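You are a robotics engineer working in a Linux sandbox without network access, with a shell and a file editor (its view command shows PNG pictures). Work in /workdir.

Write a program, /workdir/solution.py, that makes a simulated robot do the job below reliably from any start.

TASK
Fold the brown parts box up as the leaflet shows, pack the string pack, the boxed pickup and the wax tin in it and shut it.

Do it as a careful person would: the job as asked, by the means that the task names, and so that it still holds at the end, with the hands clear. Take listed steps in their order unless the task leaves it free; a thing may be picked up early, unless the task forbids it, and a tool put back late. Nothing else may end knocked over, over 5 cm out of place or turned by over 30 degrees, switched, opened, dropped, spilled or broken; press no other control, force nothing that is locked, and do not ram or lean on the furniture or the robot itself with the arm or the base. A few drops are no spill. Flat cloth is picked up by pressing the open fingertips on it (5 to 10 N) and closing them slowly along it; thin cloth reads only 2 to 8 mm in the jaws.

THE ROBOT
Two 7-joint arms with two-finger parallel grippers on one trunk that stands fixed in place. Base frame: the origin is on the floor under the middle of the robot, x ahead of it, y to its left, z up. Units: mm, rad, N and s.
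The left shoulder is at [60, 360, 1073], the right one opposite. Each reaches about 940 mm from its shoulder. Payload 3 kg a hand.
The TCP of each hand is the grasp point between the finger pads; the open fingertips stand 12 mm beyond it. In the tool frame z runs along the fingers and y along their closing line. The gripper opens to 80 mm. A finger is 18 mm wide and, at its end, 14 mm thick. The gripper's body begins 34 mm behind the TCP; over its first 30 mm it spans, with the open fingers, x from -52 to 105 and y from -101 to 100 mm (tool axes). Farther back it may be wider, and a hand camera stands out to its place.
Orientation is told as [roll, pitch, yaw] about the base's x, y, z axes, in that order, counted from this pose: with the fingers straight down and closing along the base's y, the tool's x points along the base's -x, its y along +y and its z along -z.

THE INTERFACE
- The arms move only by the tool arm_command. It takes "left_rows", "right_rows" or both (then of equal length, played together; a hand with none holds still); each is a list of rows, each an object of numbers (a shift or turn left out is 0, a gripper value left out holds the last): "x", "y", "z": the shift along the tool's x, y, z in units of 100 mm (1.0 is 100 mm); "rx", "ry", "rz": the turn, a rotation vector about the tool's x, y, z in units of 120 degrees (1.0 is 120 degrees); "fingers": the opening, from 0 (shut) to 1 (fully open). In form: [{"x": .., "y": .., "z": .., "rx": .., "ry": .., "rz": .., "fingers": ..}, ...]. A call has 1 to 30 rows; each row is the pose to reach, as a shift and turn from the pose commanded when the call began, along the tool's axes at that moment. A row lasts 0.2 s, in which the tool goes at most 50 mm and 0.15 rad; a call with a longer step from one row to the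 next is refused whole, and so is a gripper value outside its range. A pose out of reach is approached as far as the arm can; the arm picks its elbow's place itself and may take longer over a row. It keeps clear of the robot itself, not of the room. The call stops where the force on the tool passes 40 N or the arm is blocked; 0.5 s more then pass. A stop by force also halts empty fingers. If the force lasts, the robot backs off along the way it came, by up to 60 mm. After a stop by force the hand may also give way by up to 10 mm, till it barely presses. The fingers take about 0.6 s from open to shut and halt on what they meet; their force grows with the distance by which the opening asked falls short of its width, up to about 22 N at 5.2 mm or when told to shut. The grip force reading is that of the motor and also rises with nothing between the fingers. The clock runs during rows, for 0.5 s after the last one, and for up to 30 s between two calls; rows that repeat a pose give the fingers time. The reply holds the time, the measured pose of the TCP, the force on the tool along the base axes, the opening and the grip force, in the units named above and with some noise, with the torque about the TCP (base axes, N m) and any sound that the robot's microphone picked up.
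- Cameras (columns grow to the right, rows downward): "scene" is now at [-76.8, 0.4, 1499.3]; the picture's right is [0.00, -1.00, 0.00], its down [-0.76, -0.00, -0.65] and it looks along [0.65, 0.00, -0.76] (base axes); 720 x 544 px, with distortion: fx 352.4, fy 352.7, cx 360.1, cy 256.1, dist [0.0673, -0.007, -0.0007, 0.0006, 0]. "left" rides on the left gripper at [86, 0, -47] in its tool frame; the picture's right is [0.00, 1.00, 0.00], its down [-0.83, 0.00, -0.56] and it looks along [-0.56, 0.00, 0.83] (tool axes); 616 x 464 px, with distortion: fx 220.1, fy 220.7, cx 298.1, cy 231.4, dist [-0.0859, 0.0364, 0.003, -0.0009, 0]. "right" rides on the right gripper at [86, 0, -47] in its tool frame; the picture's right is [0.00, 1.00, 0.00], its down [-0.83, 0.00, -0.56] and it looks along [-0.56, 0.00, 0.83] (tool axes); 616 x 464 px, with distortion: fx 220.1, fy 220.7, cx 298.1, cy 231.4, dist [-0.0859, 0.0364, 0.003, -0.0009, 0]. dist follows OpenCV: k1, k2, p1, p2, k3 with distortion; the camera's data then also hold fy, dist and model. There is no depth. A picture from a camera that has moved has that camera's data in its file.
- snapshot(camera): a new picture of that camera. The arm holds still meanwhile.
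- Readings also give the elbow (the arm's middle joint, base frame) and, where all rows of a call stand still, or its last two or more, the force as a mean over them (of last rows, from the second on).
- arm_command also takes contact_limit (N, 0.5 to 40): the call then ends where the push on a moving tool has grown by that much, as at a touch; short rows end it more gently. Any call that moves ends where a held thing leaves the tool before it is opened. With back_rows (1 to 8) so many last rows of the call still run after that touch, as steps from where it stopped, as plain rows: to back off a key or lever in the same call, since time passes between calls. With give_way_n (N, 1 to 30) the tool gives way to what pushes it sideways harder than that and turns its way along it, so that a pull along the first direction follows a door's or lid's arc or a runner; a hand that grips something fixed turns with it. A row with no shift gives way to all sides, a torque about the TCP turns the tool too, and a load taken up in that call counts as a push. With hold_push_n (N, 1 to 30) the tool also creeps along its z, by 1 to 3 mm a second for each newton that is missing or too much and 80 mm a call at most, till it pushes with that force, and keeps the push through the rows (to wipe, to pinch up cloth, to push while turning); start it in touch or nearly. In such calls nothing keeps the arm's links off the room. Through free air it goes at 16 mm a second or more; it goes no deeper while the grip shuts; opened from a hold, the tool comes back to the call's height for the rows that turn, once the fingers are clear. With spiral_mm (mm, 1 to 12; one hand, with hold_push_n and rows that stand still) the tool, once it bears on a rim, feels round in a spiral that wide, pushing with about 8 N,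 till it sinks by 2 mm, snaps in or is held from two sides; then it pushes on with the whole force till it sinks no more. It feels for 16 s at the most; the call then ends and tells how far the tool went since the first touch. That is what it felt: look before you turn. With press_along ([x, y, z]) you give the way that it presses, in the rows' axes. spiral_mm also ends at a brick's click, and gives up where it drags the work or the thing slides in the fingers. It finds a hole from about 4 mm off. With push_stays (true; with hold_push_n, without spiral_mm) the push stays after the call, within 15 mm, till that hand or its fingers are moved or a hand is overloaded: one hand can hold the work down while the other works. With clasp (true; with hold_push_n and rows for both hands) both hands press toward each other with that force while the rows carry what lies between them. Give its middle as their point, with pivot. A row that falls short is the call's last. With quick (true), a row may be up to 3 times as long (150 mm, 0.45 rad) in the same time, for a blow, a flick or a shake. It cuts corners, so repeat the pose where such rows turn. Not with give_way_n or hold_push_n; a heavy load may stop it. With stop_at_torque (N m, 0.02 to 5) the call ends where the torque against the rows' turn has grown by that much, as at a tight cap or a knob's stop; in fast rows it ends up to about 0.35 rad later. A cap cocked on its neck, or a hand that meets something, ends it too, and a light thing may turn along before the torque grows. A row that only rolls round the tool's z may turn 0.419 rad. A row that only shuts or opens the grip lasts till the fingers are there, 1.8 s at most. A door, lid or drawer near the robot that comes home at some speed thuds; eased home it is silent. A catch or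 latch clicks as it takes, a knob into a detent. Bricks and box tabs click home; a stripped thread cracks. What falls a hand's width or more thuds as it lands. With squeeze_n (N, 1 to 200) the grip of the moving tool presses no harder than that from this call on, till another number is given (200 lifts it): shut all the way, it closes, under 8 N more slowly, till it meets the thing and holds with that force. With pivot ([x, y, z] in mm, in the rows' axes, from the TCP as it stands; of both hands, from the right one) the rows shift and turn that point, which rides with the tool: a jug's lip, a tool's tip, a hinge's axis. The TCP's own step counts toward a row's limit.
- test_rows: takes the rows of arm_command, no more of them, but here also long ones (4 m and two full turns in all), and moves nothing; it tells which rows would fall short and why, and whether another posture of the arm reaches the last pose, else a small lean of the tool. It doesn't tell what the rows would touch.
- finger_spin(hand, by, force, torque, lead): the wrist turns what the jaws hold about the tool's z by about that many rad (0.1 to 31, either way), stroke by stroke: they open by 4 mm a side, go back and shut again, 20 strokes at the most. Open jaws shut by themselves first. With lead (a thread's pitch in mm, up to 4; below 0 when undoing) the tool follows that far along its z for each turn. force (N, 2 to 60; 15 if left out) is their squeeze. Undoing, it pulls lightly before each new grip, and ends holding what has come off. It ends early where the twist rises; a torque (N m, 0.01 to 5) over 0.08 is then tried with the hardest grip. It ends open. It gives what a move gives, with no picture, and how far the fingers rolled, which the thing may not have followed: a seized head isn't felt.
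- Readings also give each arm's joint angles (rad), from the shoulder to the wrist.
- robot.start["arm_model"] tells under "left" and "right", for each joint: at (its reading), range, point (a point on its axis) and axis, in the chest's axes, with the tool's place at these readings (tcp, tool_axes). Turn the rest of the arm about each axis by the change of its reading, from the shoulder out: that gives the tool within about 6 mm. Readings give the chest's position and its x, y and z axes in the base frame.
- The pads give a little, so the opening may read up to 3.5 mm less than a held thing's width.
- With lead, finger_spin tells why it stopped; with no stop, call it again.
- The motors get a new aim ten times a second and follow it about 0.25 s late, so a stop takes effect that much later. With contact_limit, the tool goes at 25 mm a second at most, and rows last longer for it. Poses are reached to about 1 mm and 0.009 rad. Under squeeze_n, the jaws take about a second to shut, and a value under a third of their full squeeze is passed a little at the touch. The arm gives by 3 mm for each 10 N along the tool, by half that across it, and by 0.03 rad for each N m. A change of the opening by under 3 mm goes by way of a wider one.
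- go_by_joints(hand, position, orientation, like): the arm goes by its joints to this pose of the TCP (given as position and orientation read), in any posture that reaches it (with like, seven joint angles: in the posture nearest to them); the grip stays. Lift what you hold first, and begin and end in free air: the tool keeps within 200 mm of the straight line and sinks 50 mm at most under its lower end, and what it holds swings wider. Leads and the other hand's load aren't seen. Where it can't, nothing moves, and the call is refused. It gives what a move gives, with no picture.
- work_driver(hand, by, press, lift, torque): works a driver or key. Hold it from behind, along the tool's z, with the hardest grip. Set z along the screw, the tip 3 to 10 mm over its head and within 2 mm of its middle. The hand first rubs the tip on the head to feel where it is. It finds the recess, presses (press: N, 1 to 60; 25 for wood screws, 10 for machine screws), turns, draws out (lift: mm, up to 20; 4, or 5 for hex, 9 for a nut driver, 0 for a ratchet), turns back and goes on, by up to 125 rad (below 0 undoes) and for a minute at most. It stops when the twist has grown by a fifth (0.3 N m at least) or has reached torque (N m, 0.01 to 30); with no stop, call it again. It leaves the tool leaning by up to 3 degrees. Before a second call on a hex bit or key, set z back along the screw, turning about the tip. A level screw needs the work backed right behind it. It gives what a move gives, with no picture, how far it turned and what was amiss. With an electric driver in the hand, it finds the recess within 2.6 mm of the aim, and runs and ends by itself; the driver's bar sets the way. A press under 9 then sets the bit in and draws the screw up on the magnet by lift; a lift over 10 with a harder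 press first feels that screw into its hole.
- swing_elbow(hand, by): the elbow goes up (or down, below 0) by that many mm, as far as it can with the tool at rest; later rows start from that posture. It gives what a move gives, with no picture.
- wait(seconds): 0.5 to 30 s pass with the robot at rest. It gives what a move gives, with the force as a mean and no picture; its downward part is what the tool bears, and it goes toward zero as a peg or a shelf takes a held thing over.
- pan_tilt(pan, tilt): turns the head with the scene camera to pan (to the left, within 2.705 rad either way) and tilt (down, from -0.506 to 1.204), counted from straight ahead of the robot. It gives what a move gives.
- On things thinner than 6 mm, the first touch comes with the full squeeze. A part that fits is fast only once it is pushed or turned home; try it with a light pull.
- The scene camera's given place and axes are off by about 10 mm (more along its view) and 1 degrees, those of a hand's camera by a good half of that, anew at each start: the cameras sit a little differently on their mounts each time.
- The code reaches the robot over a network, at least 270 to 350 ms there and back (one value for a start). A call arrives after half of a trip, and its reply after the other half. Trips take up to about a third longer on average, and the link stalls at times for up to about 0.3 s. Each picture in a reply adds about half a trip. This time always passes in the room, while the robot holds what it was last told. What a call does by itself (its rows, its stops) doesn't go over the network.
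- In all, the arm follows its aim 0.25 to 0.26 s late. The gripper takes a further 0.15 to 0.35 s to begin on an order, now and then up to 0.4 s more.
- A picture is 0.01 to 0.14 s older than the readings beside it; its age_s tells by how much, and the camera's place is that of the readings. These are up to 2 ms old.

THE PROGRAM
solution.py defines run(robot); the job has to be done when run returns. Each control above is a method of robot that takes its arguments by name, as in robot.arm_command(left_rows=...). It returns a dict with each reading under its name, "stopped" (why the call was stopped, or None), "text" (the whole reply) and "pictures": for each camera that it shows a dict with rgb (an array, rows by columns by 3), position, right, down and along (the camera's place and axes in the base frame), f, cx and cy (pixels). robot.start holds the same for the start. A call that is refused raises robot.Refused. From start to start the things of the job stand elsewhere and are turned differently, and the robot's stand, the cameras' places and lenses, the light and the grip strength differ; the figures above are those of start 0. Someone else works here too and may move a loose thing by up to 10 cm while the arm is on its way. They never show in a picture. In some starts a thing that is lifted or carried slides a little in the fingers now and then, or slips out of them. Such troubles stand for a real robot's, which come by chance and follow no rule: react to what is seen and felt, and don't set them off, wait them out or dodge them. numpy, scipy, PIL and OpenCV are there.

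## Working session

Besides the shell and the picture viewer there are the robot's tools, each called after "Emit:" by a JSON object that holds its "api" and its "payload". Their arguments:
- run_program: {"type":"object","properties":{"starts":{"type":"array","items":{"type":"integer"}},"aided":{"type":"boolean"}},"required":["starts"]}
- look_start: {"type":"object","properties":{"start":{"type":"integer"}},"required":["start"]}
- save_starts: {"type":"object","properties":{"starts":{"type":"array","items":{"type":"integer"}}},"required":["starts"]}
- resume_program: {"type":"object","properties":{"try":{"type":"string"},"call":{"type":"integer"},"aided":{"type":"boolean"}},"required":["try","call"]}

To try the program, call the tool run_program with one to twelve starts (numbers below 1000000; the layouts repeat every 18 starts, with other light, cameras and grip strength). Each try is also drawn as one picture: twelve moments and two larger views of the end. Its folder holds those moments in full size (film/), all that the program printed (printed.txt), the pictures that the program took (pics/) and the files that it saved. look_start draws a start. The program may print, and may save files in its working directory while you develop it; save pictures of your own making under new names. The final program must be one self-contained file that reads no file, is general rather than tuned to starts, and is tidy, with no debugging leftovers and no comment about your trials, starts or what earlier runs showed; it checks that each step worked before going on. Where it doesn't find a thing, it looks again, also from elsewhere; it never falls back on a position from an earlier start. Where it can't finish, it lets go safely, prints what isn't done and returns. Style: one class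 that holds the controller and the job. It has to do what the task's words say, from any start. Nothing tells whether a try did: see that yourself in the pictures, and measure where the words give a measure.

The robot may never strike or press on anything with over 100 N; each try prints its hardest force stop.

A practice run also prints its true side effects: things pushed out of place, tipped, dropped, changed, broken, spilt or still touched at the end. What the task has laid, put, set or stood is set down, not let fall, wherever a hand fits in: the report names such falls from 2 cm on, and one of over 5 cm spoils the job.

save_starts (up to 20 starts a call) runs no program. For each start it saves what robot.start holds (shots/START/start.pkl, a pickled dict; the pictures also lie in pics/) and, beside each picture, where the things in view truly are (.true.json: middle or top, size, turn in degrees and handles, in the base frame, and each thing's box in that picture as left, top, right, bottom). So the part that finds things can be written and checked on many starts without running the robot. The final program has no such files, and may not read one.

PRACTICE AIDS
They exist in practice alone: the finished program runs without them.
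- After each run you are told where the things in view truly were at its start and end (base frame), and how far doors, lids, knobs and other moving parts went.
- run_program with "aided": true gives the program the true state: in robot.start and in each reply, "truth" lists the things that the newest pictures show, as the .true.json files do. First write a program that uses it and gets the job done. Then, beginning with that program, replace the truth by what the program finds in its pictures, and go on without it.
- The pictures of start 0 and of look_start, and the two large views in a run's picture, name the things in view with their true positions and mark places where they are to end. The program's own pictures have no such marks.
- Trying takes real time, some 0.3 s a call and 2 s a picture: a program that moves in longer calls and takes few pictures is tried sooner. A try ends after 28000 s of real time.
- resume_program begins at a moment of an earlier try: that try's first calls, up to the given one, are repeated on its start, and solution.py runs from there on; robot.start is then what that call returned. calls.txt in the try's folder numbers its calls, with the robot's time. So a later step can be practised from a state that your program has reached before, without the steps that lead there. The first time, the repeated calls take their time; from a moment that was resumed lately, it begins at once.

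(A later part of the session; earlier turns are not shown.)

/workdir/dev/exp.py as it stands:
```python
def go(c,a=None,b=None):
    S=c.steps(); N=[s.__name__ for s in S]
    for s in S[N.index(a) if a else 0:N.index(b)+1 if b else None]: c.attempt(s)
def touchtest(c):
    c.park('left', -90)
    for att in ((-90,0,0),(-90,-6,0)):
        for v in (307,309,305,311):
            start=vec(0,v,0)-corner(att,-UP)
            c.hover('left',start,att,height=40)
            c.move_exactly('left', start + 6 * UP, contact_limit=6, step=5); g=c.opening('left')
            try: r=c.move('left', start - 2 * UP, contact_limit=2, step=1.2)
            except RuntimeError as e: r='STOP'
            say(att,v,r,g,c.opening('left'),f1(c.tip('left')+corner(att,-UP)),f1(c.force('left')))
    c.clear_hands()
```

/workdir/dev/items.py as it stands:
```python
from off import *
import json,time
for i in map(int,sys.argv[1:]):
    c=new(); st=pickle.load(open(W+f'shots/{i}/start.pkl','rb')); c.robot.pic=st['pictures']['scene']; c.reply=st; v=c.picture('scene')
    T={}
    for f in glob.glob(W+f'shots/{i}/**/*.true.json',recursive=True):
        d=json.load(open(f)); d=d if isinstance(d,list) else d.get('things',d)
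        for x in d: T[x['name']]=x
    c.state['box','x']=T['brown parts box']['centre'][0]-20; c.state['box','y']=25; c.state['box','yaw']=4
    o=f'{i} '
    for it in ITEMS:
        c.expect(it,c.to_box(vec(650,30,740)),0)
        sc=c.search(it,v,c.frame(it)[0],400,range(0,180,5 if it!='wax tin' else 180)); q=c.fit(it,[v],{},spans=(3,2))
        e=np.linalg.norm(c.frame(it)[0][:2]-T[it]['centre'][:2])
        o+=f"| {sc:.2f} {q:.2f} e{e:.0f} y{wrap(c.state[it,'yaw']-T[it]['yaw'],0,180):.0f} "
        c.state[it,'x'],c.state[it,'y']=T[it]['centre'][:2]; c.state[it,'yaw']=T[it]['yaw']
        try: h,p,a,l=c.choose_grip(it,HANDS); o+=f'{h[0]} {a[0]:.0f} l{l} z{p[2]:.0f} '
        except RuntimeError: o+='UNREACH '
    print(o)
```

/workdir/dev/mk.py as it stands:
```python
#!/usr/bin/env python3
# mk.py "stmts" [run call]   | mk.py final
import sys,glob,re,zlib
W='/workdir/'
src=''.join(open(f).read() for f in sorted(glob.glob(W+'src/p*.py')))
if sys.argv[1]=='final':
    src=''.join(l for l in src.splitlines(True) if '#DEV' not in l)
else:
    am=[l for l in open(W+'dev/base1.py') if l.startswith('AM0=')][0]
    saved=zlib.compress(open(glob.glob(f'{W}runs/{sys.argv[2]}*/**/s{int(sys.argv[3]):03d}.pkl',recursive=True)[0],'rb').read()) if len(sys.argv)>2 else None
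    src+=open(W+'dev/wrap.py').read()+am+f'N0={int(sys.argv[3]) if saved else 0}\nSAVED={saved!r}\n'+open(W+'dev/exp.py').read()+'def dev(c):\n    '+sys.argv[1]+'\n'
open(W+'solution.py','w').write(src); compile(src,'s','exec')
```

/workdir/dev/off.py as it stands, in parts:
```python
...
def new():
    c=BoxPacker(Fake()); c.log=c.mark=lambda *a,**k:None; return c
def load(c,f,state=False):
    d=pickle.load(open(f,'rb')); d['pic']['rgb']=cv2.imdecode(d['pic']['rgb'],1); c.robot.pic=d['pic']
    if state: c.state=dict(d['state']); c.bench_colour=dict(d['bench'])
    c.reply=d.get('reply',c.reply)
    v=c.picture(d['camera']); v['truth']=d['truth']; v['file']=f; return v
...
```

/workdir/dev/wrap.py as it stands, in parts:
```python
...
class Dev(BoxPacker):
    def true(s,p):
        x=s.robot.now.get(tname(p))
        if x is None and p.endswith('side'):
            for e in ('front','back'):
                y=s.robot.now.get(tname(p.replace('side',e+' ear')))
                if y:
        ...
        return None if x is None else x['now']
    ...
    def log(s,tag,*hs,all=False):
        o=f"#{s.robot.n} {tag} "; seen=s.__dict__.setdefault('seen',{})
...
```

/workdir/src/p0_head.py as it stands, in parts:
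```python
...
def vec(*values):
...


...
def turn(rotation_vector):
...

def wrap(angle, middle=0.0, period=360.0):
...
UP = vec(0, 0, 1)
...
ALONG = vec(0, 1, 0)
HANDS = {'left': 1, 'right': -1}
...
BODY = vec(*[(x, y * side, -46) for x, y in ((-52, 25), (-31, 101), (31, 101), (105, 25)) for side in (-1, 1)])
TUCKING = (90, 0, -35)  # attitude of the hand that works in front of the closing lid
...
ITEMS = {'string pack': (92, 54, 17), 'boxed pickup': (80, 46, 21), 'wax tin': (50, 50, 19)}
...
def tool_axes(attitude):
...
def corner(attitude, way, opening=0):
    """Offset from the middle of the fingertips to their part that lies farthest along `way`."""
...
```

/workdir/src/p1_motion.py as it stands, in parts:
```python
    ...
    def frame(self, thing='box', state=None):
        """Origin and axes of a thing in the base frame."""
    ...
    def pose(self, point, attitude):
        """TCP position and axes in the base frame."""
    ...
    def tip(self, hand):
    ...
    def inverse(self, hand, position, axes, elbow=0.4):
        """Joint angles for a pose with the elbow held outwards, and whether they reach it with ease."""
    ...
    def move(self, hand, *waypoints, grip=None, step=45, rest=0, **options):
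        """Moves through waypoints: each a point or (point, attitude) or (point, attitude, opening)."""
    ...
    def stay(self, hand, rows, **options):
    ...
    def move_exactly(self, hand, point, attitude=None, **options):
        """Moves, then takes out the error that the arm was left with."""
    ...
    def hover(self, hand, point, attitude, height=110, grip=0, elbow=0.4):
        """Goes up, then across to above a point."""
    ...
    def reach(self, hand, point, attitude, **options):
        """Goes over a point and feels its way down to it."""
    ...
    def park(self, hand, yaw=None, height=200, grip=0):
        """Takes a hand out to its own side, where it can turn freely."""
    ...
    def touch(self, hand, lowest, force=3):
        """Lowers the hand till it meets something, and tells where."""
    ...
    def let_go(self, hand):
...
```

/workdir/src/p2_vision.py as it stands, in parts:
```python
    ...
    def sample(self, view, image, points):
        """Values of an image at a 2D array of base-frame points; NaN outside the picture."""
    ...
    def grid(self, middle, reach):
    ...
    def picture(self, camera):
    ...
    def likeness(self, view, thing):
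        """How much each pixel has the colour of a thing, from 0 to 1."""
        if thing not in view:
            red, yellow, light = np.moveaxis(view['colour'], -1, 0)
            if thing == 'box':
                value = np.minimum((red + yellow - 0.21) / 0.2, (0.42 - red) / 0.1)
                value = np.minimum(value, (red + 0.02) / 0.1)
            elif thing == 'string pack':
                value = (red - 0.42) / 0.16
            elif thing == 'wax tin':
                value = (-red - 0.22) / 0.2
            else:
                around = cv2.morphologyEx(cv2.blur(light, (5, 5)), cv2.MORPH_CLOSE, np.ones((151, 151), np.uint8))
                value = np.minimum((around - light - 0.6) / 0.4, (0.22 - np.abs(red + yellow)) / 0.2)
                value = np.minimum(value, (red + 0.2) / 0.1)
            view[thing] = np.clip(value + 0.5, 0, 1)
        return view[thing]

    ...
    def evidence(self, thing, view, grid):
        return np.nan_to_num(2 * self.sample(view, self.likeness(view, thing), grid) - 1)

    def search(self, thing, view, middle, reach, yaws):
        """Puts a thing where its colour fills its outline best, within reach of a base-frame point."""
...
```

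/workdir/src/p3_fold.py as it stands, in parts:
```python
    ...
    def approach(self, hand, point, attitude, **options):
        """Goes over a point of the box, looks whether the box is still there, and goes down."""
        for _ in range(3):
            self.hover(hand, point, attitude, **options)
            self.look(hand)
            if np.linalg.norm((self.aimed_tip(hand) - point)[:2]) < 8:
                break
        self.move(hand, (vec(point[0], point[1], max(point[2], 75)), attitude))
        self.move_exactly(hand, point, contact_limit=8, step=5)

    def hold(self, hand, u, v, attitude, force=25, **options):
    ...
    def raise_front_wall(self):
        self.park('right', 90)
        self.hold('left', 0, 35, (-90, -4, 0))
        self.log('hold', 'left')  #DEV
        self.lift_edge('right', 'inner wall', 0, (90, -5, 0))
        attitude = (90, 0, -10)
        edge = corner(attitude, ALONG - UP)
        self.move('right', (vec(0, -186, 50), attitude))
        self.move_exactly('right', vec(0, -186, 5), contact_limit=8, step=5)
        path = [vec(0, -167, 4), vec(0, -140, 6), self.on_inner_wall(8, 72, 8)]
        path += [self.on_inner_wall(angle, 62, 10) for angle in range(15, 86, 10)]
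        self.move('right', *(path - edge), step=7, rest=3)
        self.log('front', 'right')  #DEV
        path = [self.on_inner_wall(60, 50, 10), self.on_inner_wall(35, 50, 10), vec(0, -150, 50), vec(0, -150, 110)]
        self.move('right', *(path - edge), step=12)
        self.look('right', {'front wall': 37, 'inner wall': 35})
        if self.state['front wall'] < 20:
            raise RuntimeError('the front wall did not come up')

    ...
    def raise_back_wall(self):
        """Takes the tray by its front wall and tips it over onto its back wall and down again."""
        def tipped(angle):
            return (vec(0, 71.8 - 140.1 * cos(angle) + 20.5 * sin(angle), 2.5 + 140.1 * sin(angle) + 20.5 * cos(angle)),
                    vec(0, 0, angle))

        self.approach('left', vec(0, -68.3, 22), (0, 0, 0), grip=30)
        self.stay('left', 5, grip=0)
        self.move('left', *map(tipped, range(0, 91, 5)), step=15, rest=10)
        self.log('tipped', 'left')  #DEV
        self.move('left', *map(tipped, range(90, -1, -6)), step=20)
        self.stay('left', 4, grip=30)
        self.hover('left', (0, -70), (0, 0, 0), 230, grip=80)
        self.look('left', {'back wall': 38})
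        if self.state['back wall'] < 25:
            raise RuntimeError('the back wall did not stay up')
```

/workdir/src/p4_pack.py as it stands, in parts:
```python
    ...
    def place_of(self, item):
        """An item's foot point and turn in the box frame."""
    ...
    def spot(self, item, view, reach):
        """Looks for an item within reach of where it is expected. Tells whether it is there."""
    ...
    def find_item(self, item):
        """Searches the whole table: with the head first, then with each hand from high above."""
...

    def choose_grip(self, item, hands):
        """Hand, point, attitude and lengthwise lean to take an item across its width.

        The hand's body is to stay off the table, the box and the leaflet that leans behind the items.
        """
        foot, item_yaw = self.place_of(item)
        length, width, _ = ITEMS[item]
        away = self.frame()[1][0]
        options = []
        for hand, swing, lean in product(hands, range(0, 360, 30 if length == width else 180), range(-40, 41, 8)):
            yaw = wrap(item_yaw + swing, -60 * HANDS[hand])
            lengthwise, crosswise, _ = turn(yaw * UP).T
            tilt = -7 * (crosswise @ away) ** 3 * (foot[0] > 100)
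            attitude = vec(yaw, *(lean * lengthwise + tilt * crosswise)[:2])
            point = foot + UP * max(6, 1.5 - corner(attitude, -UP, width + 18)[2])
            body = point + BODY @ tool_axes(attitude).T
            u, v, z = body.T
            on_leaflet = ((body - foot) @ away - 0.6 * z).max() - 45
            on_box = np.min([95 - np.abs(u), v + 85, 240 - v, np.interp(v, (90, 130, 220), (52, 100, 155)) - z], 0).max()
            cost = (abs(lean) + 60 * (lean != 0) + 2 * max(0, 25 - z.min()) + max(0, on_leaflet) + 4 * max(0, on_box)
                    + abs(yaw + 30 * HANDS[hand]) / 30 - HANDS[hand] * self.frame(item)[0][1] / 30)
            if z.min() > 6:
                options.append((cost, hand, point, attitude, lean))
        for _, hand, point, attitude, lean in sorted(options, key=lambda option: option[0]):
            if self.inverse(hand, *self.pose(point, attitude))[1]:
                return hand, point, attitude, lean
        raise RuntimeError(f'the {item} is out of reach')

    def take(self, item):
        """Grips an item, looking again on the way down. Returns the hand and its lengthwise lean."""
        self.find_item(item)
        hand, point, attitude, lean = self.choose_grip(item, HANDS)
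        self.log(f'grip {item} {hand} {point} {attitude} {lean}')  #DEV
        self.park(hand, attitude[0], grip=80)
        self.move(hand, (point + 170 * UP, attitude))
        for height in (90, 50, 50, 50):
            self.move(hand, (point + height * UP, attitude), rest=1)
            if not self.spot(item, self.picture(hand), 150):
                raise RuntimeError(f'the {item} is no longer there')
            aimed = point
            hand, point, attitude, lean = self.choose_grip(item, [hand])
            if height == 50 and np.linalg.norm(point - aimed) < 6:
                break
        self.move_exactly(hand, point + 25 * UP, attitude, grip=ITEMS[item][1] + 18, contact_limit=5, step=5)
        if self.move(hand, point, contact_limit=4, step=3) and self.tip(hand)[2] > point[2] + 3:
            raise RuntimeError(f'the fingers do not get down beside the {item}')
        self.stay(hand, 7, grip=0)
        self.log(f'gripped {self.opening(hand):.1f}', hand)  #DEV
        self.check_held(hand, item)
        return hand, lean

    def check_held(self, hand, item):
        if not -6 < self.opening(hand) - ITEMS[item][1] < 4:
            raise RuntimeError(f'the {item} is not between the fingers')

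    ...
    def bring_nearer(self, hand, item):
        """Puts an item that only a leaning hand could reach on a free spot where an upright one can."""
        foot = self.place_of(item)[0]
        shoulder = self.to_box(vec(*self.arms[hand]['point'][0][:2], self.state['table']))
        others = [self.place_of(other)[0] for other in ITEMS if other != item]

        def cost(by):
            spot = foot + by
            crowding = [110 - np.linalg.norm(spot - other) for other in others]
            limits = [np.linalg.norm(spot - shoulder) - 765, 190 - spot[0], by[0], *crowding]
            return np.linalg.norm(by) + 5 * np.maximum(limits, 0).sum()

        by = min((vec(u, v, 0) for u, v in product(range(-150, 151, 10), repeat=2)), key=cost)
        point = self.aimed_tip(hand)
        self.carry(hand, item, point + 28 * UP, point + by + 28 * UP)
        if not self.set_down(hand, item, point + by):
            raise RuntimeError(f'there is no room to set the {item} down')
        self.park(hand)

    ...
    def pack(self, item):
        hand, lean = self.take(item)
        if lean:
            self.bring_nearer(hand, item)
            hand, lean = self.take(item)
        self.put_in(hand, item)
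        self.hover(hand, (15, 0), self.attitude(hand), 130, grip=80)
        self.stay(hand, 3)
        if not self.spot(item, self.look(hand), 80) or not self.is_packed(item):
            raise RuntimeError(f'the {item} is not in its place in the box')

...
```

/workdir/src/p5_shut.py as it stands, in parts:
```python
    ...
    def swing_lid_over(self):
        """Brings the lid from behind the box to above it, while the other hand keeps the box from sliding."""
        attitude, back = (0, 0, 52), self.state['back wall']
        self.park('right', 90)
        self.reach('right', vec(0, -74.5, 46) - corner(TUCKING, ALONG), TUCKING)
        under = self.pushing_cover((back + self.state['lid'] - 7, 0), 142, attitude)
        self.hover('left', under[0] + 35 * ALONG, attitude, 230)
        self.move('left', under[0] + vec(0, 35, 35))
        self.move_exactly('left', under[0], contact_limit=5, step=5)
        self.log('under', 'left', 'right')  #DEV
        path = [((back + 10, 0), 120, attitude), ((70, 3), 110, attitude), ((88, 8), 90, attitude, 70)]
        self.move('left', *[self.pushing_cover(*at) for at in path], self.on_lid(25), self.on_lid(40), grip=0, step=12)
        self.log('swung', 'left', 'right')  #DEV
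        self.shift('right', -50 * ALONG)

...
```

View /tmp/m.png

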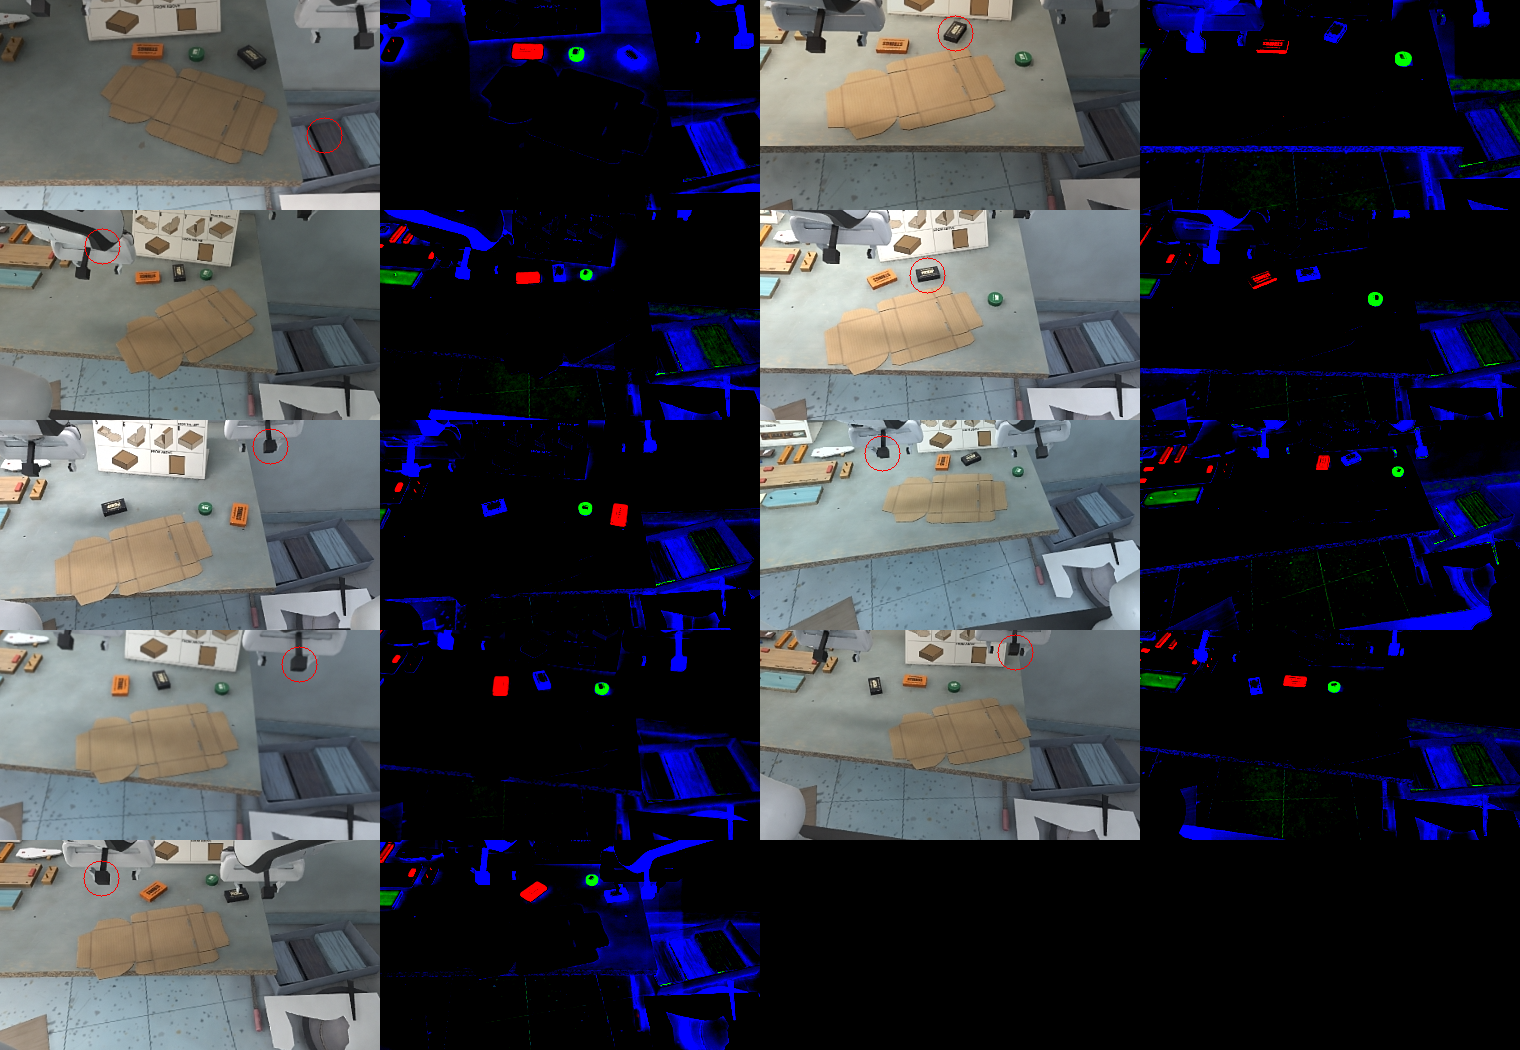

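```bash
cd /workdir && cat > /tmp/a.py <<'EOF'
from off import *
import json
R={'string pack':[],'brown parts box':[],'wax tin':[]}
for i in range(18):
  st=pickle.load(open(W+f'shots/{i}/start.pkl','rb')); T={}
  for f in glob.glob(W+f'shots/{i}/**/*.true.json',recursive=True):
        d=json.load(open(f)); d=d if isinstance(d,list) else d.get('things',d)
        for x in d: T[x['name']]=x
  for cam in ('scene','left','right'):
    c=new(); c.robot.pic=st['pictures'][cam]; c.reply=st; c.state['box','x'],c.state['box','y']=T['brown parts box']['centre'][:2]; v=c.picture(cam)
    for it in R:
        if it in ITEMS:
            if c.search(it,v,vec(*T[it]['centre']),70,[T[it]['yaw']])<.3: continue
            p=c.frame(it)[0]+UP*17
        else: p=vec(*T[it]['centre'])
        g=c.grid(p,17); g[...,2]=p[2]; s=c.sample(v,v['colour'],g).reshape(-1,3)
        if np.isfinite(s).all(): 
            s=s[s[:,2]>np.median(s[:,2])] if it=='string pack' else s[s[:,2]<np.median(s[:,2])]
            R[it].append(np.median(s,0))
for k,r in R.items():
    r=np.array(r); print(k)
    for lo in np.arange(3.8,5.4,.2):
        q=r[(r[:,2]>=lo)&(r[:,2]<lo+.2)]
        if len(q): print(f'  {lo:.1f} n{len(q)} red {q[:,0].min():.2f}..{q[:,0].max():.2f} yel {q[:,1].min():.2f}..{q[:,1].max():.2f}')
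EOF
dev/py /tmp/a.py
```

```text
string pack
  4.2 n2 red 0.56..0.63 yel 0.50..0.65
  4.4 n7 red 0.56..0.61 yel 0.48..0.75
  4.6 n19 red 0.47..0.60 yel 0.45..0.77
  4.8 n21 red 0.37..0.55 yel 0.33..0.60
  5.0 n3 red 0.37..0.44 yel 0.45..0.56
brown parts box
  4.4 n1 red 0.23..0.23 yel 0.23..0.23
  4.6 n17 red 0.21..0.23 yel 0.22..0.24
  4.8 n18 red 0.20..0.23 yel 0.22..0.24
  5.0 n12 red 0.20..0.21 yel 0.21..0.24
  5.2 n2 red 0.20..0.20 yel 0.21..0.23
wax tin
  4.0 n7 red -0.79..-0.43 yel 0.25..0.34
  4.2 n23 red -0.71..-0.41 yel 0.24..0.31
  4.4 n17 red -0.68..-0.39 yel 0.23..0.30
  4.6 n4 red -0.46..-0.38 yel 0.21..0.26
```

```bash
cd /workdir && cat > dev/sub.py <<'EOF'
def sub(f,*pairs):
    p='/workdir/'+f if '/' in f else __import__('glob').glob(f'/workdir/src/{f}*')[0]; s=open(p).read()
    for a,b in zip(pairs[::2],pairs[1::2]):
        assert s.count(a)==1,(s.count(a),a); s=s.replace(a,b)
    open(p,'w').write(s)
def method(f,text):
    """replace whole methods by name"""
    import re
    p=__import__('glob').glob(f'/workdir/src/{f}*')[0]; s=open(p).read(); text=text.strip('\n')+'\n'
    name=re.search(r'def (\w+)',text).group(1)
    m=re.search(r'^    def '+name+r'\(.*?\n(?=\n    def |\n    # -----|\n?\Z)',s,re.S|re.M); assert m,name
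    open(p,'w').write(s[:m.start()]+text+s[m.end():])
EOF
cat > /tmp/e.py <<'EOF'
from sub import *
sub('p2',"value = (red - 0.42) / 0.16","value = (red - np.interp(light, (4.5, 4.9), (0.42, 0.31))) / 0.12",
"""                around = cv2.morphologyEx(cv2.blur(light, (5, 5)), cv2.MORPH_CLOSE, np.ones((151, 151), np.uint8))
""","""                size = 301 if view['camera'] in HANDS else 61
                around = cv2.morphologyEx(cv2.medianBlur(light.copy(), 5), cv2.MORPH_OPEN, np.ones((size // 9,) * 2))
                around = cv2.morphologyEx(around, cv2.MORPH_CLOSE, np.ones((size, size)))
""",
"""        return np.nan_to_num(2 * self.sample(view, self.likeness(view, thing), grid) - 1)
""",'''        """A table map from 1 for a thing's colour to -1 for any other, with an item's lettering filled in."""
        evidence = np.nan_to_num(2 * self.sample(view, self.likeness(view, thing), grid) - 1)
        if thing in ITEMS:
            evidence = cv2.morphologyEx(cv2.blur(evidence, (3, 3)), cv2.MORPH_CLOSE,
                                        cv2.getStructuringElement(cv2.MORPH_ELLIPSE, (17, 17)))
        return evidence
''')
method('p4','''
    def choose_grip(self, item, hands):
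        """Hand, point and attitude to take an item across its width, and whether that grip is square to it.

        The hand's body is to stay off the table, the box and the leaflet that leans behind the items.
        """
        foot, item_yaw = self.place_of(item)
        length, width, _ = ITEMS[item]
        away = self.frame()[1][0]
        options = []
        for hand, half_turn, skew, lean in product(hands, (0, 180), (0, -18, 18, -34, 34, -60, 60, 90), range(-40, 41, 8)):
            yaw = wrap(item_yaw + half_turn + skew, -60 * HANDS[hand])
            skew = abs(skew) * (length != width)
            square = not (lean or skew)
            lengthwise, crosswise, _ = turn(yaw * UP).T
            tilt = -7 * np.clip(1.2 * crosswise @ away, -1, 1) ** 3 * (foot[0] > 100)
            attitude = vec(yaw, *(lean * lengthwise + tilt * crosswise)[:2])
            point = foot + UP * max(6, 1.5 - corner(attitude, -UP, width + 18 if square else 80)[2])
            body = point + BODY @ tool_axes(attitude).T
            u, v, z = body.T
            on_leaflet = ((body - foot) @ away - 0.6 * z).max() - 45
            on_box = np.min([95 - np.abs(u), v + 85, 240 - v, np.interp(v, (90, 130, 220), (52, 100, 155)) - z], 0).max()
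            cost = (60 * (not square) + abs(lean) + 3 * skew + 2 * max(0, 25 - z.min()) + max(0, on_leaflet)
                    + 4 * max(0, on_box) + abs(yaw + 30 * HANDS[hand]) / 30 - HANDS[hand] * self.frame(item)[0][1] / 30)
            if z.min() > 6 and skew < 35:
                options.append((cost, hand, point, attitude, square))
        for _, hand, point, attitude, square in sorted(options, key=lambda option: option[0]):
            if self.inverse(hand, *self.pose(point, attitude))[1]:
                return hand, point, attitude, square
        raise RuntimeError(f'the {item} is out of reach')
''')
method('p4','''
    def take(self, item):
        """Grips an item, looking again on the way down. Returns the hand and whether it is square to the item."""
        self.find_item(item)
        hand, point, attitude, square = self.choose_grip(item, HANDS)
        self.log(f'grip {item} {hand} {point} {attitude} {square}')  #DEV
        self.park(hand, attitude[0], grip=80)
        self.move(hand, (point + 170 * UP, attitude))
        for height in (90, 50, 50, 50):
            self.move(hand, (point + height * UP, attitude), rest=1)
            if not self.spot(item, self.picture(hand), 150):
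                raise RuntimeError(f'the {item} is no longer there')
            aimed = point
            hand, point, attitude, square = self.choose_grip(item, [hand])
            if height == 50 and np.linalg.norm(point - aimed) < 6:
                break
        opening = ITEMS[item][1] + 18 if square else 80
        self.move_exactly(hand, point + 25 * UP, attitude, grip=opening, contact_limit=5, step=5)
        if self.move(hand, point, contact_limit=4, step=3) and self.tip(hand)[2] > point[2] + 3:
            raise RuntimeError(f'the fingers do not get down beside the {item}')
        self.stay(hand, 7, grip=0)
        self.log(f'gripped {self.opening(hand):.1f}', hand)  #DEV
        self.check_held(hand, item)
        return hand, square and self.opening(hand) < ITEMS[item][1] + 2
''')
sub('p4',"if not -6 < self.opening(hand) - ITEMS[item][1] < 4:","if self.opening(hand) < ITEMS[item][1] - 6:",
"[110 - np.linalg.norm(spot - other) for other in others]","[105 - np.linalg.norm(foot + by * part - other) for other in others for part in (0.5, 1)]",
"point + 28 * UP, point + by + 28 * UP","point + 10 * UP, point + by + 10 * UP",
"""        hand, lean = self.take(item)
        if lean:
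            self.bring_nearer(hand, item)
            hand, lean = self.take(item)
""","""        for _ in range(3):
            hand, square = self.take(item)
            if square:
                break
            self.bring_nearer(hand, item)
        else:
            raise RuntimeError(f'the {item} cannot be gripped squarely')
""")
EOF
dev/py /tmp/e.py; dev/py items.py $(seq 0 17) | cut -d'|' -f1,3 | tr '\n' ' '; dev/py items.py 1 5;  dev/mk.py "go(c,'crease_flap')" 039 401
```

```text
0 | 0.72 0.81 e4 y1 r 32 lTrue z6  1 | 0.55 0.53 e19 y1 l -208 lFalse z6  2 | 0.58 0.53 e19 y-0 l 7 lTrue z6  3 | 0.63 0.80 e61 y-0 r 61 lTrue z7  4 | 0.75 0.83 e18 y-2 r 58 lTrue z7  5 | 0.70 0.79 e34 y-0 l -78 lTrue z7  6 | 0.67 0.59 e228 y-58 r 84 lTrue z7  7 | 0.74 0.82 e20 y1 l -75 lTrue z7  8 | 0.59 0.73 e44 y-2 l 21 lTrue z6  9 | 0.69 0.91 e411 y86 r -104 lFalse z13  10 | 0.66 0.67 e13 y-2 r 202 lFalse z6  11 | 0.70 0.67 e291 y50 r -30 lTrue z6  12 | 0.75 0.97 e508 y-35 l 19 lTrue z6  13 | 0.66 0.78 e24 y1 l -21 lTrue z6  14 | 0.65 0.67 e14 y1 l 18 lTrue z6  15 | 0.68 0.77 e350 y-68 l 49 lFalse z8  16 | 0.76 0.90 e16 y2 r 98 lTrue z7  17 | 0.63 0.76 e42 y0 l -92 lTrue z7  1 | 0.71 0.43 e16 y-2 l -97 lTrue z8 | 0.55 0.53 e19 y1 l -208 lFalse z6 | 0.81 1.00 e17 y-9 r 23 lTrue z6 
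5 | 0.73 0.53 e38 y3 l -61 lTrue z8 | 0.70 0.79 e34 y-0 l -78 lTrue z7 | 0.80 1.00 e36 y4 r 10 lTrue z6 
```

Emit:
{"api": "resume_program", "payload": {"try": "039_start2", "call": 401, "aided": true}}

```text
start 2: the program ran to its end; ended at 1172 s after 174 calls; force stops 0; side effects: none; picture: runs/041_start2/film.png
truly, at the start (base frame, mm): brown parts box middle [503.0, -6.0, 741.0], turned 36.0 degrees; string pack middle [687.0, 217.0, 748.0], turned 100.0 degrees; brown parts box inside top [502.0, -4.0, 743.0], turned 36.0 degrees; boxed pickup middle [724.0, 99.0, 750.0], turned -169.0 degrees; wax tin middle [724.0, -10.0, 749.0], turned 163.0 degrees; brown parts box right lid wing middle [470.0, 205.0, 741.0], turned to 0.0 degrees (shut 90.0, open 0.0); brown parts box lid flap middle [344.0, 217.0, 741.0], turned to 0.0 degrees (shut 90.0, open 0.0); brown parts box lid middle [394.0, 146.0, 741.0], turned to -0.0 degrees (shut 90.0, open 0.0); brown parts box right back ear middle [533.0, 134.0, 741.0], turned to 0.0 degrees (shut 90.0, open 0.0); brown parts box back wall middle [447.0, 73.0, 741.0], turned to -0.0 degrees (shut 90.0, open 0.0); brown parts box inner wall middle [592.0, -129.0, 741.0], turned to -0.0 degrees (shut 90.0, open 0.0); brown parts box left lid wing middle [315.0, 93.0, 741.0], turned to 0.0 degrees (shut 90.0, open 0.0); brown parts box wall top middle [576.0, -107.0, 741.0], turned to -0.0 degrees (shut 90.0, open 0.0); brown parts box front wall middle [559.0, -84.0, 741.0], turned to -0.0 degrees (shut 90.0, open 0.0); brown parts box right side middle [589.0, 56.0, 741.0], turned to -0.0 degrees (shut 90.0, open 0.0); brown parts box left front ear middle [474.0, -147.0, 741.0],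 turned to -0.0 degrees (shut 90.0, open 0.0)
truly, at the end (base frame, mm): brown parts box middle [491.0, 28.0, 741.0], turned 6.0 degrees; string pack middle [448.0, 29.0, 751.0], turned 95.0 degrees; brown parts box inside top [490.0, 29.0, 743.0], turned 6.0 degrees; boxed pickup middle [515.0, 68.0, 753.0], turned -174.0 degrees; wax tin middle [518.0, 11.0, 752.0], turned 97.0 degrees; brown parts box wall top middle [498.0, -40.0, 791.0], turned to 79.3 degrees (shut 90.0, open 0.0); brown parts box front wall middle [498.0, -44.0, 766.0], turned to 89.5 degrees (shut 90.0, open 0.0); brown parts box inner wall middle [498.0, -37.0, 768.0], turned to 99.7 degrees (shut 90.0, open 0.0); brown parts box right side middle [572.0, 37.0, 766.0], turned to 89.0 degrees (shut 90.0, open 0.0); brown parts box left side middle [409.0, 19.0, 766.0], turned to 89.0 degrees (shut 90.0, open 0.0); brown parts box left back ear middle [429.0, 89.0, 766.0], turned to 92.3 degrees (shut 90.0, open 0.0); brown parts box right back ear middle [537.0, 101.0, 766.0], turned to 89.9 degrees (shut 90.0, open 0.0); brown parts box back wall middle [481.0, 119.0, 756.0], turned to 35.8 degrees (shut 90.0, open 0.0); brown parts box left lid wing middle [397.0, 176.0, 825.0], turned to 91.3 degrees (shut 90.0, open 0.0); brown parts box lid middle [473.0, 193.0, 809.0], turned to -0.5 degrees (shut 90.0, open 0.0); brown parts box lid flap middle [467.0, 248.0, 867.0], turned to 50.7 degrees (shut 90.0, open 0.0)
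truly, parts that move: brown parts box right lid wing turns from 90 (shut) to 0 (open) degrees: 0 at the start, 0 to 91.3 on the way, 91.2 at the end; brown parts box lid flap turns from 90 (shut) to 0 (open) degrees: 0 at the start, 0 to 93.7 on the way, 50.7 at the end; brown parts box lid turns from 90 (shut) to 0 (open) degrees: -0 at the start, -0.5 to 0.2 on the way, -0.5 at the end; brown parts box right back ear turns from 90 (shut) to 0 (open) degrees: 0 at the start, 0 to 92.2 on the way, 89.9 at the end; brown parts box back wall turns from 90 (shut) to 0 (open) degrees: -0 at the start, -0.2 to 88.5 on the way, 35.8 at the end; brown parts box inner wall turns from 90 (shut) to 0 (open) degrees: -0 at the start, -0 to 99.9 on the way, 99.7 at the end; brown parts box left lid wing turns from 90 (shut) to 0 (open) degrees: 0 at the start, 0 to 91.3 on the way, 91.3 at the end; brown parts box wall top turns from 90 (shut) to 0 (open) degrees: -0 at the start, -0 to 88.2 on the way, 79.3 at the end
STOP a pose is out of reach
```

```bash
cd /workdir && cut -c1-200 runs/041*/log.txt
```

```text
#405 look r q=0.96  box[-1.5 1.4]y-0.4 
#413 look l q=1.00 Fl:-0/0 box[-0.8 1.1]y-0.3 
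#418 push L[13 304 1] F[-1 13 1] g0 box[-0.8 1.1]y-0.3 
#419 arc L[13 271 41] F[0 4 11] g0 box[-0.8 1.1]y-0.3 Fl=79 
#424 look l q=1.00 Fl:37/38 box[-0.8 1.1]y-0.2 Fl=38 
#429 fold L[0 263 28] F[0 4 0] g0 box[-0.8 1.1]y-0.2 Fl=94 
#433 look l q=0.99 Fl:50/51 box[-1.0 1.4]y-0.3 Fl=51 
#440 == crease_flap t=921 real=55 box[-2.0 1.5]y-0.3 Ns=89 Fs=89 NBe=93 FBe=92 F=89 T=88 I=91 B=-0 Lid=0 Nw=91 Fw=91 Fl=51 
#442 look l q=0.99  box[-0.7 0.7]y-0.4 
#447 tipped L[-2 93 142] F[0 0 3] g9 box[-3.0 72.4]y-2.0t88 T=82 I=99 B=88 
#453 look l q=0.98 B:35/36 box[-0.5 1.0]y0.1 T=79 B=36 
#458 == raise_back_wall t=960 real=81 box[-0.5 1.0]y0.1 Ns=89 Fs=89 NBe=92 FBe=91 F=90 T=79 B=36 Lid=-0 Nw=91 Fw=91 Fl=51 
#459 spot string pack 0.82 0.86 true[215 167 -1] err[-0.9 -1.3 -0.8] y0 box[-0.5 1.0]y0.1 
#460 spot boxed pickup 0.62 0.45 true[239 46 -1] err[-2.0 0.5 -0.8] y2 box[-0.5 1.0]y0.1 
#461 spot wax tin 0.80 0.89 true[227 -62 -1] err[-2.1 -0.1 -0.8] box[-0.5 1.0]y0.1 
#462 spot string pack 0.82 0.86 true[215 167 -1] err[-0.9 -0.9 -0.8] y0 box[-0.5 1.0]y0.1 
#462 grip string pack left [215.9 168.4   7.5] [-86.7  -7.   -0.4] True box[-0.5 1.0]y0.1 
#467 spot string pack 0.89 1.00 true[215 167 -1] err[-0.6 1.0 -0.8] y0 box[-0.5 1.0]y0.1 
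#469 spot string pack 0.90 1.00 true[215 167 -1] err[-0.5 1.2 -0.8] y0 box[-0.5 1.0]y0.1 
#473 gripped 52.9 L[216 165 7] F[-1 -0 -0] g53 box[-0.5 1.0]y0.1 
#476 look l q=0.75  box[-0.9 1.6]y0.1 
#476 in hand 0.52 slid [0.  0.1 0. ] true[-21 12 68] err[0.1 2.6 1.5] y-1 tilt7 L[-21 9 76] F[0 -0 -0] g53 box[-0.9 1.6]y0.1 
#480 down L[-19 6 14] F[-0 1 -0] g53 box[-0.9 1.6]y0.1 
#492 look l q=0.95  box[-0.4 1.9]y0.0 
#492 spot string pack 0.70 0.74 true[-42 9 2] err[-1.0 1.8 -0.8] y-1 box[-0.4 1.9]y0.0 
#497 == pack_string_pack t=1028 real=118 box[-0.4 1.9]y0.0 Ns=89 Fs=89 NBe=92 FBe=91 F=90 T=79 I=100 B=36 Lid=-0 Nw=91 Fw=91 Fl=51 
#498 spot boxed pickup 0.63 0.49 true[239 47 -1] err[-1.9 0.1 -0.8] y1 box[-0.4 1.9]y0.0 
#498 grip boxed pickup left [240.9  46.7   6. ] [ 3.7 -0.   0.1] True box[-0.4 1.9]y0.0 
#503 spot boxed pickup 0.74 0.76 true[239 47 -1] err[-1.4 1.2 -0.8] y-0 box[-0.4 1.9]y0.0 
#505 spot boxed pickup 0.75 0.69 true[239 47 -1] err[-1.4 1.2 -0.8] y0 box[-0.4 1.9]y0.0 
#509 gripped 45.7 L[240 45 7] F[0 0 -0] g46 box[-0.4 1.9]y0.0 
#512 look l q=0.89  box[0.3 1.7]y0.0 
#512 in hand 0.72 slid [1.8 0.  0. ] true[28 13 67] err[-2.6 0.8 0.7] y-1 L[29 13 74] F[-1 0 -1] g46 box[0.3 1.7]y0.0 
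#516 down L[29 14 10] F[-1 -1 -0] g46 box[0.3 1.7]y0.0 
#529 look l q=0.92  box[-0.7 0.5]y-0.0 
#529 spot boxed pickup 0.76 0.69 true[28 38 2] err[1.1 -0.3 -0.8] y-1 box[-0.7 0.5]y-0.0 
#534 == pack_boxed_pickup t=1094 real=154 box[-0.7 0.5]y-0.0 Ns=89 Fs=89 NFe=90 NBe=92 FBe=90 F=90 T=79 B=36 Lid=-0 Nw=91 Fw=91 Fl=51 
#535 spot wax tin 0.80 0.87 true[227 -63 -1] err[-2.0 -0.0 -0.8] box[-0.7 0.5]y-0.0 
#535 grip wax tin right [228.6 -63.1   6. ] [11.8 -0.1  0.4] True box[-0.7 0.5]y-0.0 
#540 spot wax tin 0.84 0.88 true[227 -63 -1] err[-1.5 0.8 -0.8] box[-0.7 0.5]y-0.0 
#542 spot wax tin 0.84 0.64 true[227 -63 -1] err[-2.0 0.7 -0.8] box[-0.7 0.5]y-0.0 
#546 gripped 48.5 R[228 -65 6] F[-1 -0 0] g48 box[-0.7 0.5]y-0.0 
#549 look r q=0.90  box[0.7 0.9]y-0.1 
#549 in hand 0.94 slid [ 0.7 -1.   0. ] true[30 -19 66] err[-1.4 2.5 0.2] R[31 -20 72] F[-0 -1 0] g48 box[0.7 0.9]y-0.1 
#553 down R[26 -20 9] F[0 0 -0] g48 box[0.7 0.9]y-0.1 
#559 look r q=0.95  box[1.1 1.4]y-0.1 
#559 spot wax tin 0.79 0.60 true[26 -18 2] err[0.5 0.3 -0.8] box[1.1 1.4]y-0.1 
#563 == pack_wax_tin t=1148 real=181 box[1.1 1.4]y-0.1 Ns=89 Fs=89 NFe=90 NBe=92 FBe=90 F=90 T=79 B=36 Lid=-0 Nw=91 Fw=91 Fl=51 
#567 look l q=0.99 B:35/36 Lid:0/-0 Fl:49/51 box[-0.6 0.8]y0.1 
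   !#575 left hand out of reach, approached as far as the arm can: row 1 (row 1: the arm would meet the other arm; short by 6.0 mm and 0.0 rad)
EXC RuntimeError('a pose is out of reach') ['attempt:1196', 'shut:1174', 'swing_lid_over:1144', 'hover:283', 'shift:266', 'move:263', 'play:231']
#575 STOP L[-72 30 223] F[0 -0 -0] g80 R[0 -81 41] F[-0 -1 -0] g0 box[-0.6 0.8]y0.1 Ns=89 Fs=89 NFe=90 NBe=92 FBe=90 F=90 T=79 I=100 B=36 Lid=-0 Nw=91 
```

```bash
cd /workdir && cat > /tmp/e.py <<'EOF'
from sub import *
sub('p5',"""        self.park('right', 90)
        self.reach('right', vec(0, -74.5, 46) - corner(TUCKING, ALONG), TUCKING)
""","","""        self.log('under', 'left', 'right')  #DEV
""","""        self.park('right', 90)
        self.reach('right', vec(0, -74.5, 46) - corner(TUCKING, ALONG), TUCKING)
        self.log('under', 'left', 'right')  #DEV
""")
sub('p3',"""        self.stay('left', 4, grip=30)
        self.hover('left', (0, -70)""","""        self.stay('left', 4, grip=24)
        self.log('down', 'left')  #DEV
        self.move('left', vec(0, -68.3, 12), step=4)
        self.touch('left', 2, 4)
        self.log('palm', 'left')  #DEV
        self.stay('left', 8, hold_push_n=12)
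        self.log('palm', 'left')  #DEV
        self.let_go('left')
        self.hover('left', (0, -70)""")
EOF
dev/py /tmp/e.py; dev/mk.py "go(c,'crease_flap')" 039 401
```

```text
(no output)
```

Emit:
{"api": "resume_program", "payload": {"try": "039_start2", "call": 401, "aided": true}}

```text
start 2: the program ran to its end; ended at 1243 s after 207 calls; force stops 0; side effects: none; picture: runs/042_start2/film.png
truly, at the start (base frame, mm): brown parts box middle [503.0, -6.0, 741.0], turned 36.0 degrees; string pack middle [687.0, 217.0, 748.0], turned 100.0 degrees; brown parts box inside top [502.0, -4.0, 743.0], turned 36.0 degrees; boxed pickup middle [724.0, 99.0, 750.0], turned -169.0 degrees; wax tin middle [724.0, -10.0, 749.0], turned 163.0 degrees; brown parts box right lid wing middle [470.0, 205.0, 741.0], turned to 0.0 degrees (shut 90.0, open 0.0); brown parts box lid flap middle [344.0, 217.0, 741.0], turned to 0.0 degrees (shut 90.0, open 0.0); brown parts box lid middle [394.0, 146.0, 741.0], turned to -0.0 degrees (shut 90.0, open 0.0); brown parts box right back ear middle [533.0, 134.0, 741.0], turned to 0.0 degrees (shut 90.0, open 0.0); brown parts box back wall middle [447.0, 73.0, 741.0], turned to -0.0 degrees (shut 90.0, open 0.0); brown parts box inner wall middle [592.0, -129.0, 741.0], turned to -0.0 degrees (shut 90.0, open 0.0); brown parts box left lid wing middle [315.0, 93.0, 741.0], turned to 0.0 degrees (shut 90.0, open 0.0); brown parts box wall top middle [576.0, -107.0, 741.0], turned to -0.0 degrees (shut 90.0, open 0.0); brown parts box front wall middle [559.0, -84.0, 741.0], turned to -0.0 degrees (shut 90.0, open 0.0); brown parts box right side middle [589.0, 56.0, 741.0], turned to -0.0 degrees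 (shut 90.0, open 0.0); brown parts box left front ear middle [474.0, -147.0, 741.0], turned to -0.0 degrees (shut 90.0, open 0.0)
truly, at the end (base frame, mm): brown parts box back wall middle [483.0, 95.0, 766.0], turned to 87.4 degrees (shut 90.0, open 0.0); brown parts box wall top middle [498.0, -45.0, 791.0], turned to 83.6 degrees (shut 90.0, open 0.0); brown parts box front wall middle [499.0, -48.0, 766.0], turned to 89.4 degrees (shut 90.0, open 0.0); brown parts box lid middle [490.0, 30.0, 790.0], turned to 92.7 degrees (shut 90.0, open 0.0); brown parts box inner wall middle [498.0, -41.0, 767.0], turned to 95.5 degrees (shut 90.0, open 0.0); pin block middle [768.0, 565.0, 749.0], turned -90.0 degrees; brown parts box left lid wing middle [414.0, 19.0, 772.0], turned to 90.5 degrees (shut 90.0, open 0.0); brown parts box right side middle [572.0, 32.0, 766.0], turned to 89.2 degrees (shut 90.0, open 0.0); brown parts box left side middle [409.0, 14.0, 766.0], turned to 89.2 degrees (shut 90.0, open 0.0)
truly, parts that move: brown parts box right lid wing turns from 90 (shut) to 0 (open) degrees: 0 at the start, 0 to 91.3 on the way, 90.4 at the end; brown parts box lid flap turns from 90 (shut) to 0 (open) degrees: 0 at the start, 0 to 93.5 on the way, 86.9 at the end; brown parts box lid turns from 90 (shut) to 0 (open) degrees: -0 at the start, -0.5 to 92.7 on the way, 92.7 at the end; brown parts box right back ear turns from 90 (shut) to 0 (open) degrees: 0 at the start, 0 to 92.2 on the way, 89.5 at the end; brown parts box back wall turns from 90 (shut) to 0 (open) degrees: -0 at the start, -0.2 to 90.6 on the way, 87.4 at the end; brown parts box inner wall turns from 90 (shut) to 0 (open) degrees: -0 at the start, -0 to 95.5 on the way, 95.5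 at the end; brown parts box left lid wing turns from 90 (shut) to 0 (open) degrees: 0 at the start, 0 to 91.3 on the way, 90.5 at the end; brown parts box wall top turns from 90 (shut) to 0 (open) degrees: -0 at the start, -0 to 88.2 on the way, 83.6 at the end
```

```bash
cd /workdir && cut -c1-200 runs/042*/log.txt | grep -v spot | tail -n +9
```

```text
#442 look l q=0.98  box[-0.8 0.8]y-0.3 
#447 tipped L[-1 92 142] F[-1 0 3] g9 box[-2.3 72.3]y-1.5t89 I=94 B=88 
#449 down L[1 -69 23] F[-0 0 0] g24 box[0.1 -0.3]y0.3 T=84 B=36 
#451 palm L[-0 -69 6] F[-0 -0 0] g24 box[0.1 -0.3]y0.3 
#452 palm L[0 -70 6] F[-3 2 12] g24 box[-0.0 -1.3]y0.3t1 
#457 look l q=0.98 B:35/36 box[-1.2 0.4]y0.0 
#462 == raise_back_wall t=969 real=83 box[-1.2 0.4]y0.0 Ns=89 Fs=89 NBe=92 FBe=91 F=89 T=84 I=95 B=36 Lid=-0 Nw=91 Fw=91 Fl=51 
#466 grip string pack left [215.5 169.7   7.5] [-86.8  -7.   -0.4] True box[-1.2 0.4]y0.0 
#477 gripped 52.8 L[216 167 8] F[-0 0 1] g53 box[-1.2 0.4]y0.0 
#480 look l q=0.79  box[-1.2 0.8]y0.1 
#480 in hand 0.49 slid [-0.  -1.7 -0. ] true[-18 6 63] err[-0.9 2.0 1.9] y-1 tilt7 L[-17 5 70] F[-0 1 -0] g53 box[-1.2 0.8]y0.1 
#484 down L[-20 8 14] F[-1 -0 -0] g53 box[-1.2 0.8]y0.1 
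#496 look l q=0.96  box[-0.8 1.1]y0.0 
#501 == pack_string_pack t=1035 real=122 box[-0.8 1.1]y0.0 Ns=89 Fs=89 NBe=92 FBe=91 F=89 T=84 I=95 B=36 Lid=-0 Nw=91 Fw=91 Fl=51 
#502 grip boxed pickup left [240.8  47.9   6. ] [ 3.6 -0.   0.1] True box[-0.8 1.1]y0.0 
#513 gripped 45.6 L[241 46 6] F[-0 -0 -0] g46 box[-0.8 1.1]y0.0 
#516 look l q=0.89  box[-0.1 0.6]y0.0 
#516 in hand 0.61 slid [1.2 0.  0. ] true[30 9 64] err[-2.2 0.3 0.2] y0 L[31 10 71] F[0 0 -1] g46 box[-0.1 0.6]y0.0 
#520 down L[28 14 9] F[1 1 0] g46 box[-0.1 0.6]y0.0 
#533 look l q=0.91  box[-1.0 -0.2]y0.0 FBe=88 
#538 == pack_boxed_pickup t=1102 real=157 box[-1.0 -0.2]y0.0 Ns=89 Fs=89 NFe=90 NBe=92 FBe=88 F=89 T=84 B=36 Lid=-0 Nw=91 Fw=91 Fl=51 
#539 grip wax tin right [228.9 -61.8   6. ] [11.8 -0.1  0.4] True box[-1.0 -0.2]y0.0 
#550 gripped 48.3 R[228 -63 8] F[0 0 2] g48 box[-1.0 -0.2]y0.0 
#553 look r q=0.88  box[0.0 -0.3]y-0.2 
#553 in hand 0.89 slid [ 0. -0.  0.] true[27 -21 66] err[-0.6 1.2 -1.0] R[28 -21 73] F[0 -1 -0] g48 box[0.0 -0.3]y-0.2 
#557 down R[30 -20 11] F[-1 -1 1] g48 box[0.0 -0.3]y-0.2 
#563 look r q=0.96  box[0.4 1.5]y-0.4 
#567 == pack_wax_tin t=1155 real=185 box[0.4 1.5]y-0.4 Ns=89 Fs=89 NFe=90 NBe=92 FBe=88 F=89 T=84 B=36 Lid=-0 Nw=91 Fw=91 Fl=51 
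#571 look l q=0.98 B:34/36 Lid:1/-0 Fl:49/51 box[-1.0 0.6]y-0.1 
#584 under L[-0 248 80] F[0 -0 -0] g0 R[0 -82 41] F[-0 -1 0] g0 box[-1.0 0.6]y-0.1 
#585 swung L[-1 56 70] F[-0 1 1] g76 R[-0 -82 42] F[-1 -1 0] g0 box[-2.2 -1.3]y0.5 FBe=91 B=91 Lid=38 
#590 ready L[-1 44 60] F[1 0 1] g71 R[0 -70 115] F[0 0 0] g0 box[-2.6 -5.3]y-0.1 Lid=59 
#591 tucked L[-0 46 59] F[-1 3 0] g71 R[0 -65 77] F[-0 -6 2] g0 box[-2.2 -1.3]y-0.1 NBe=89 B=85 Lid=75 Fl=87 
#592 entered L[1 44 50] F[0 3 2] g71 R[0 -67 58] F[1 -4 1] g0 box[-2.2 -1.3]y-0.1 Lid=79 Fl=94 
#593 left it L[-0 42 50] F[-0 1 1] g70 R[0 -137 67] F[-1 -1 -0] g0 box[-2.3 -2.3]y-0.1 
#594 pressed L[-0 41 47] F[1 0 2] g70 box[-2.4 -3.3]y-0.1 B=87 Lid=93 Fl=87 
#600 look l q=0.96 B:89/0 Lid:94/93 Fl:38/87 box[-0.8 -0.6]y-0.2 
#608 == shut t=1243 real=234 box[-0.8 -0.6]y-0.2 Ns=89 Fs=89 NFe=90 NBe=89 FBe=90 F=89 T=84 I=96 B=87 Lid=93 Fw=90 Fl=87 
```

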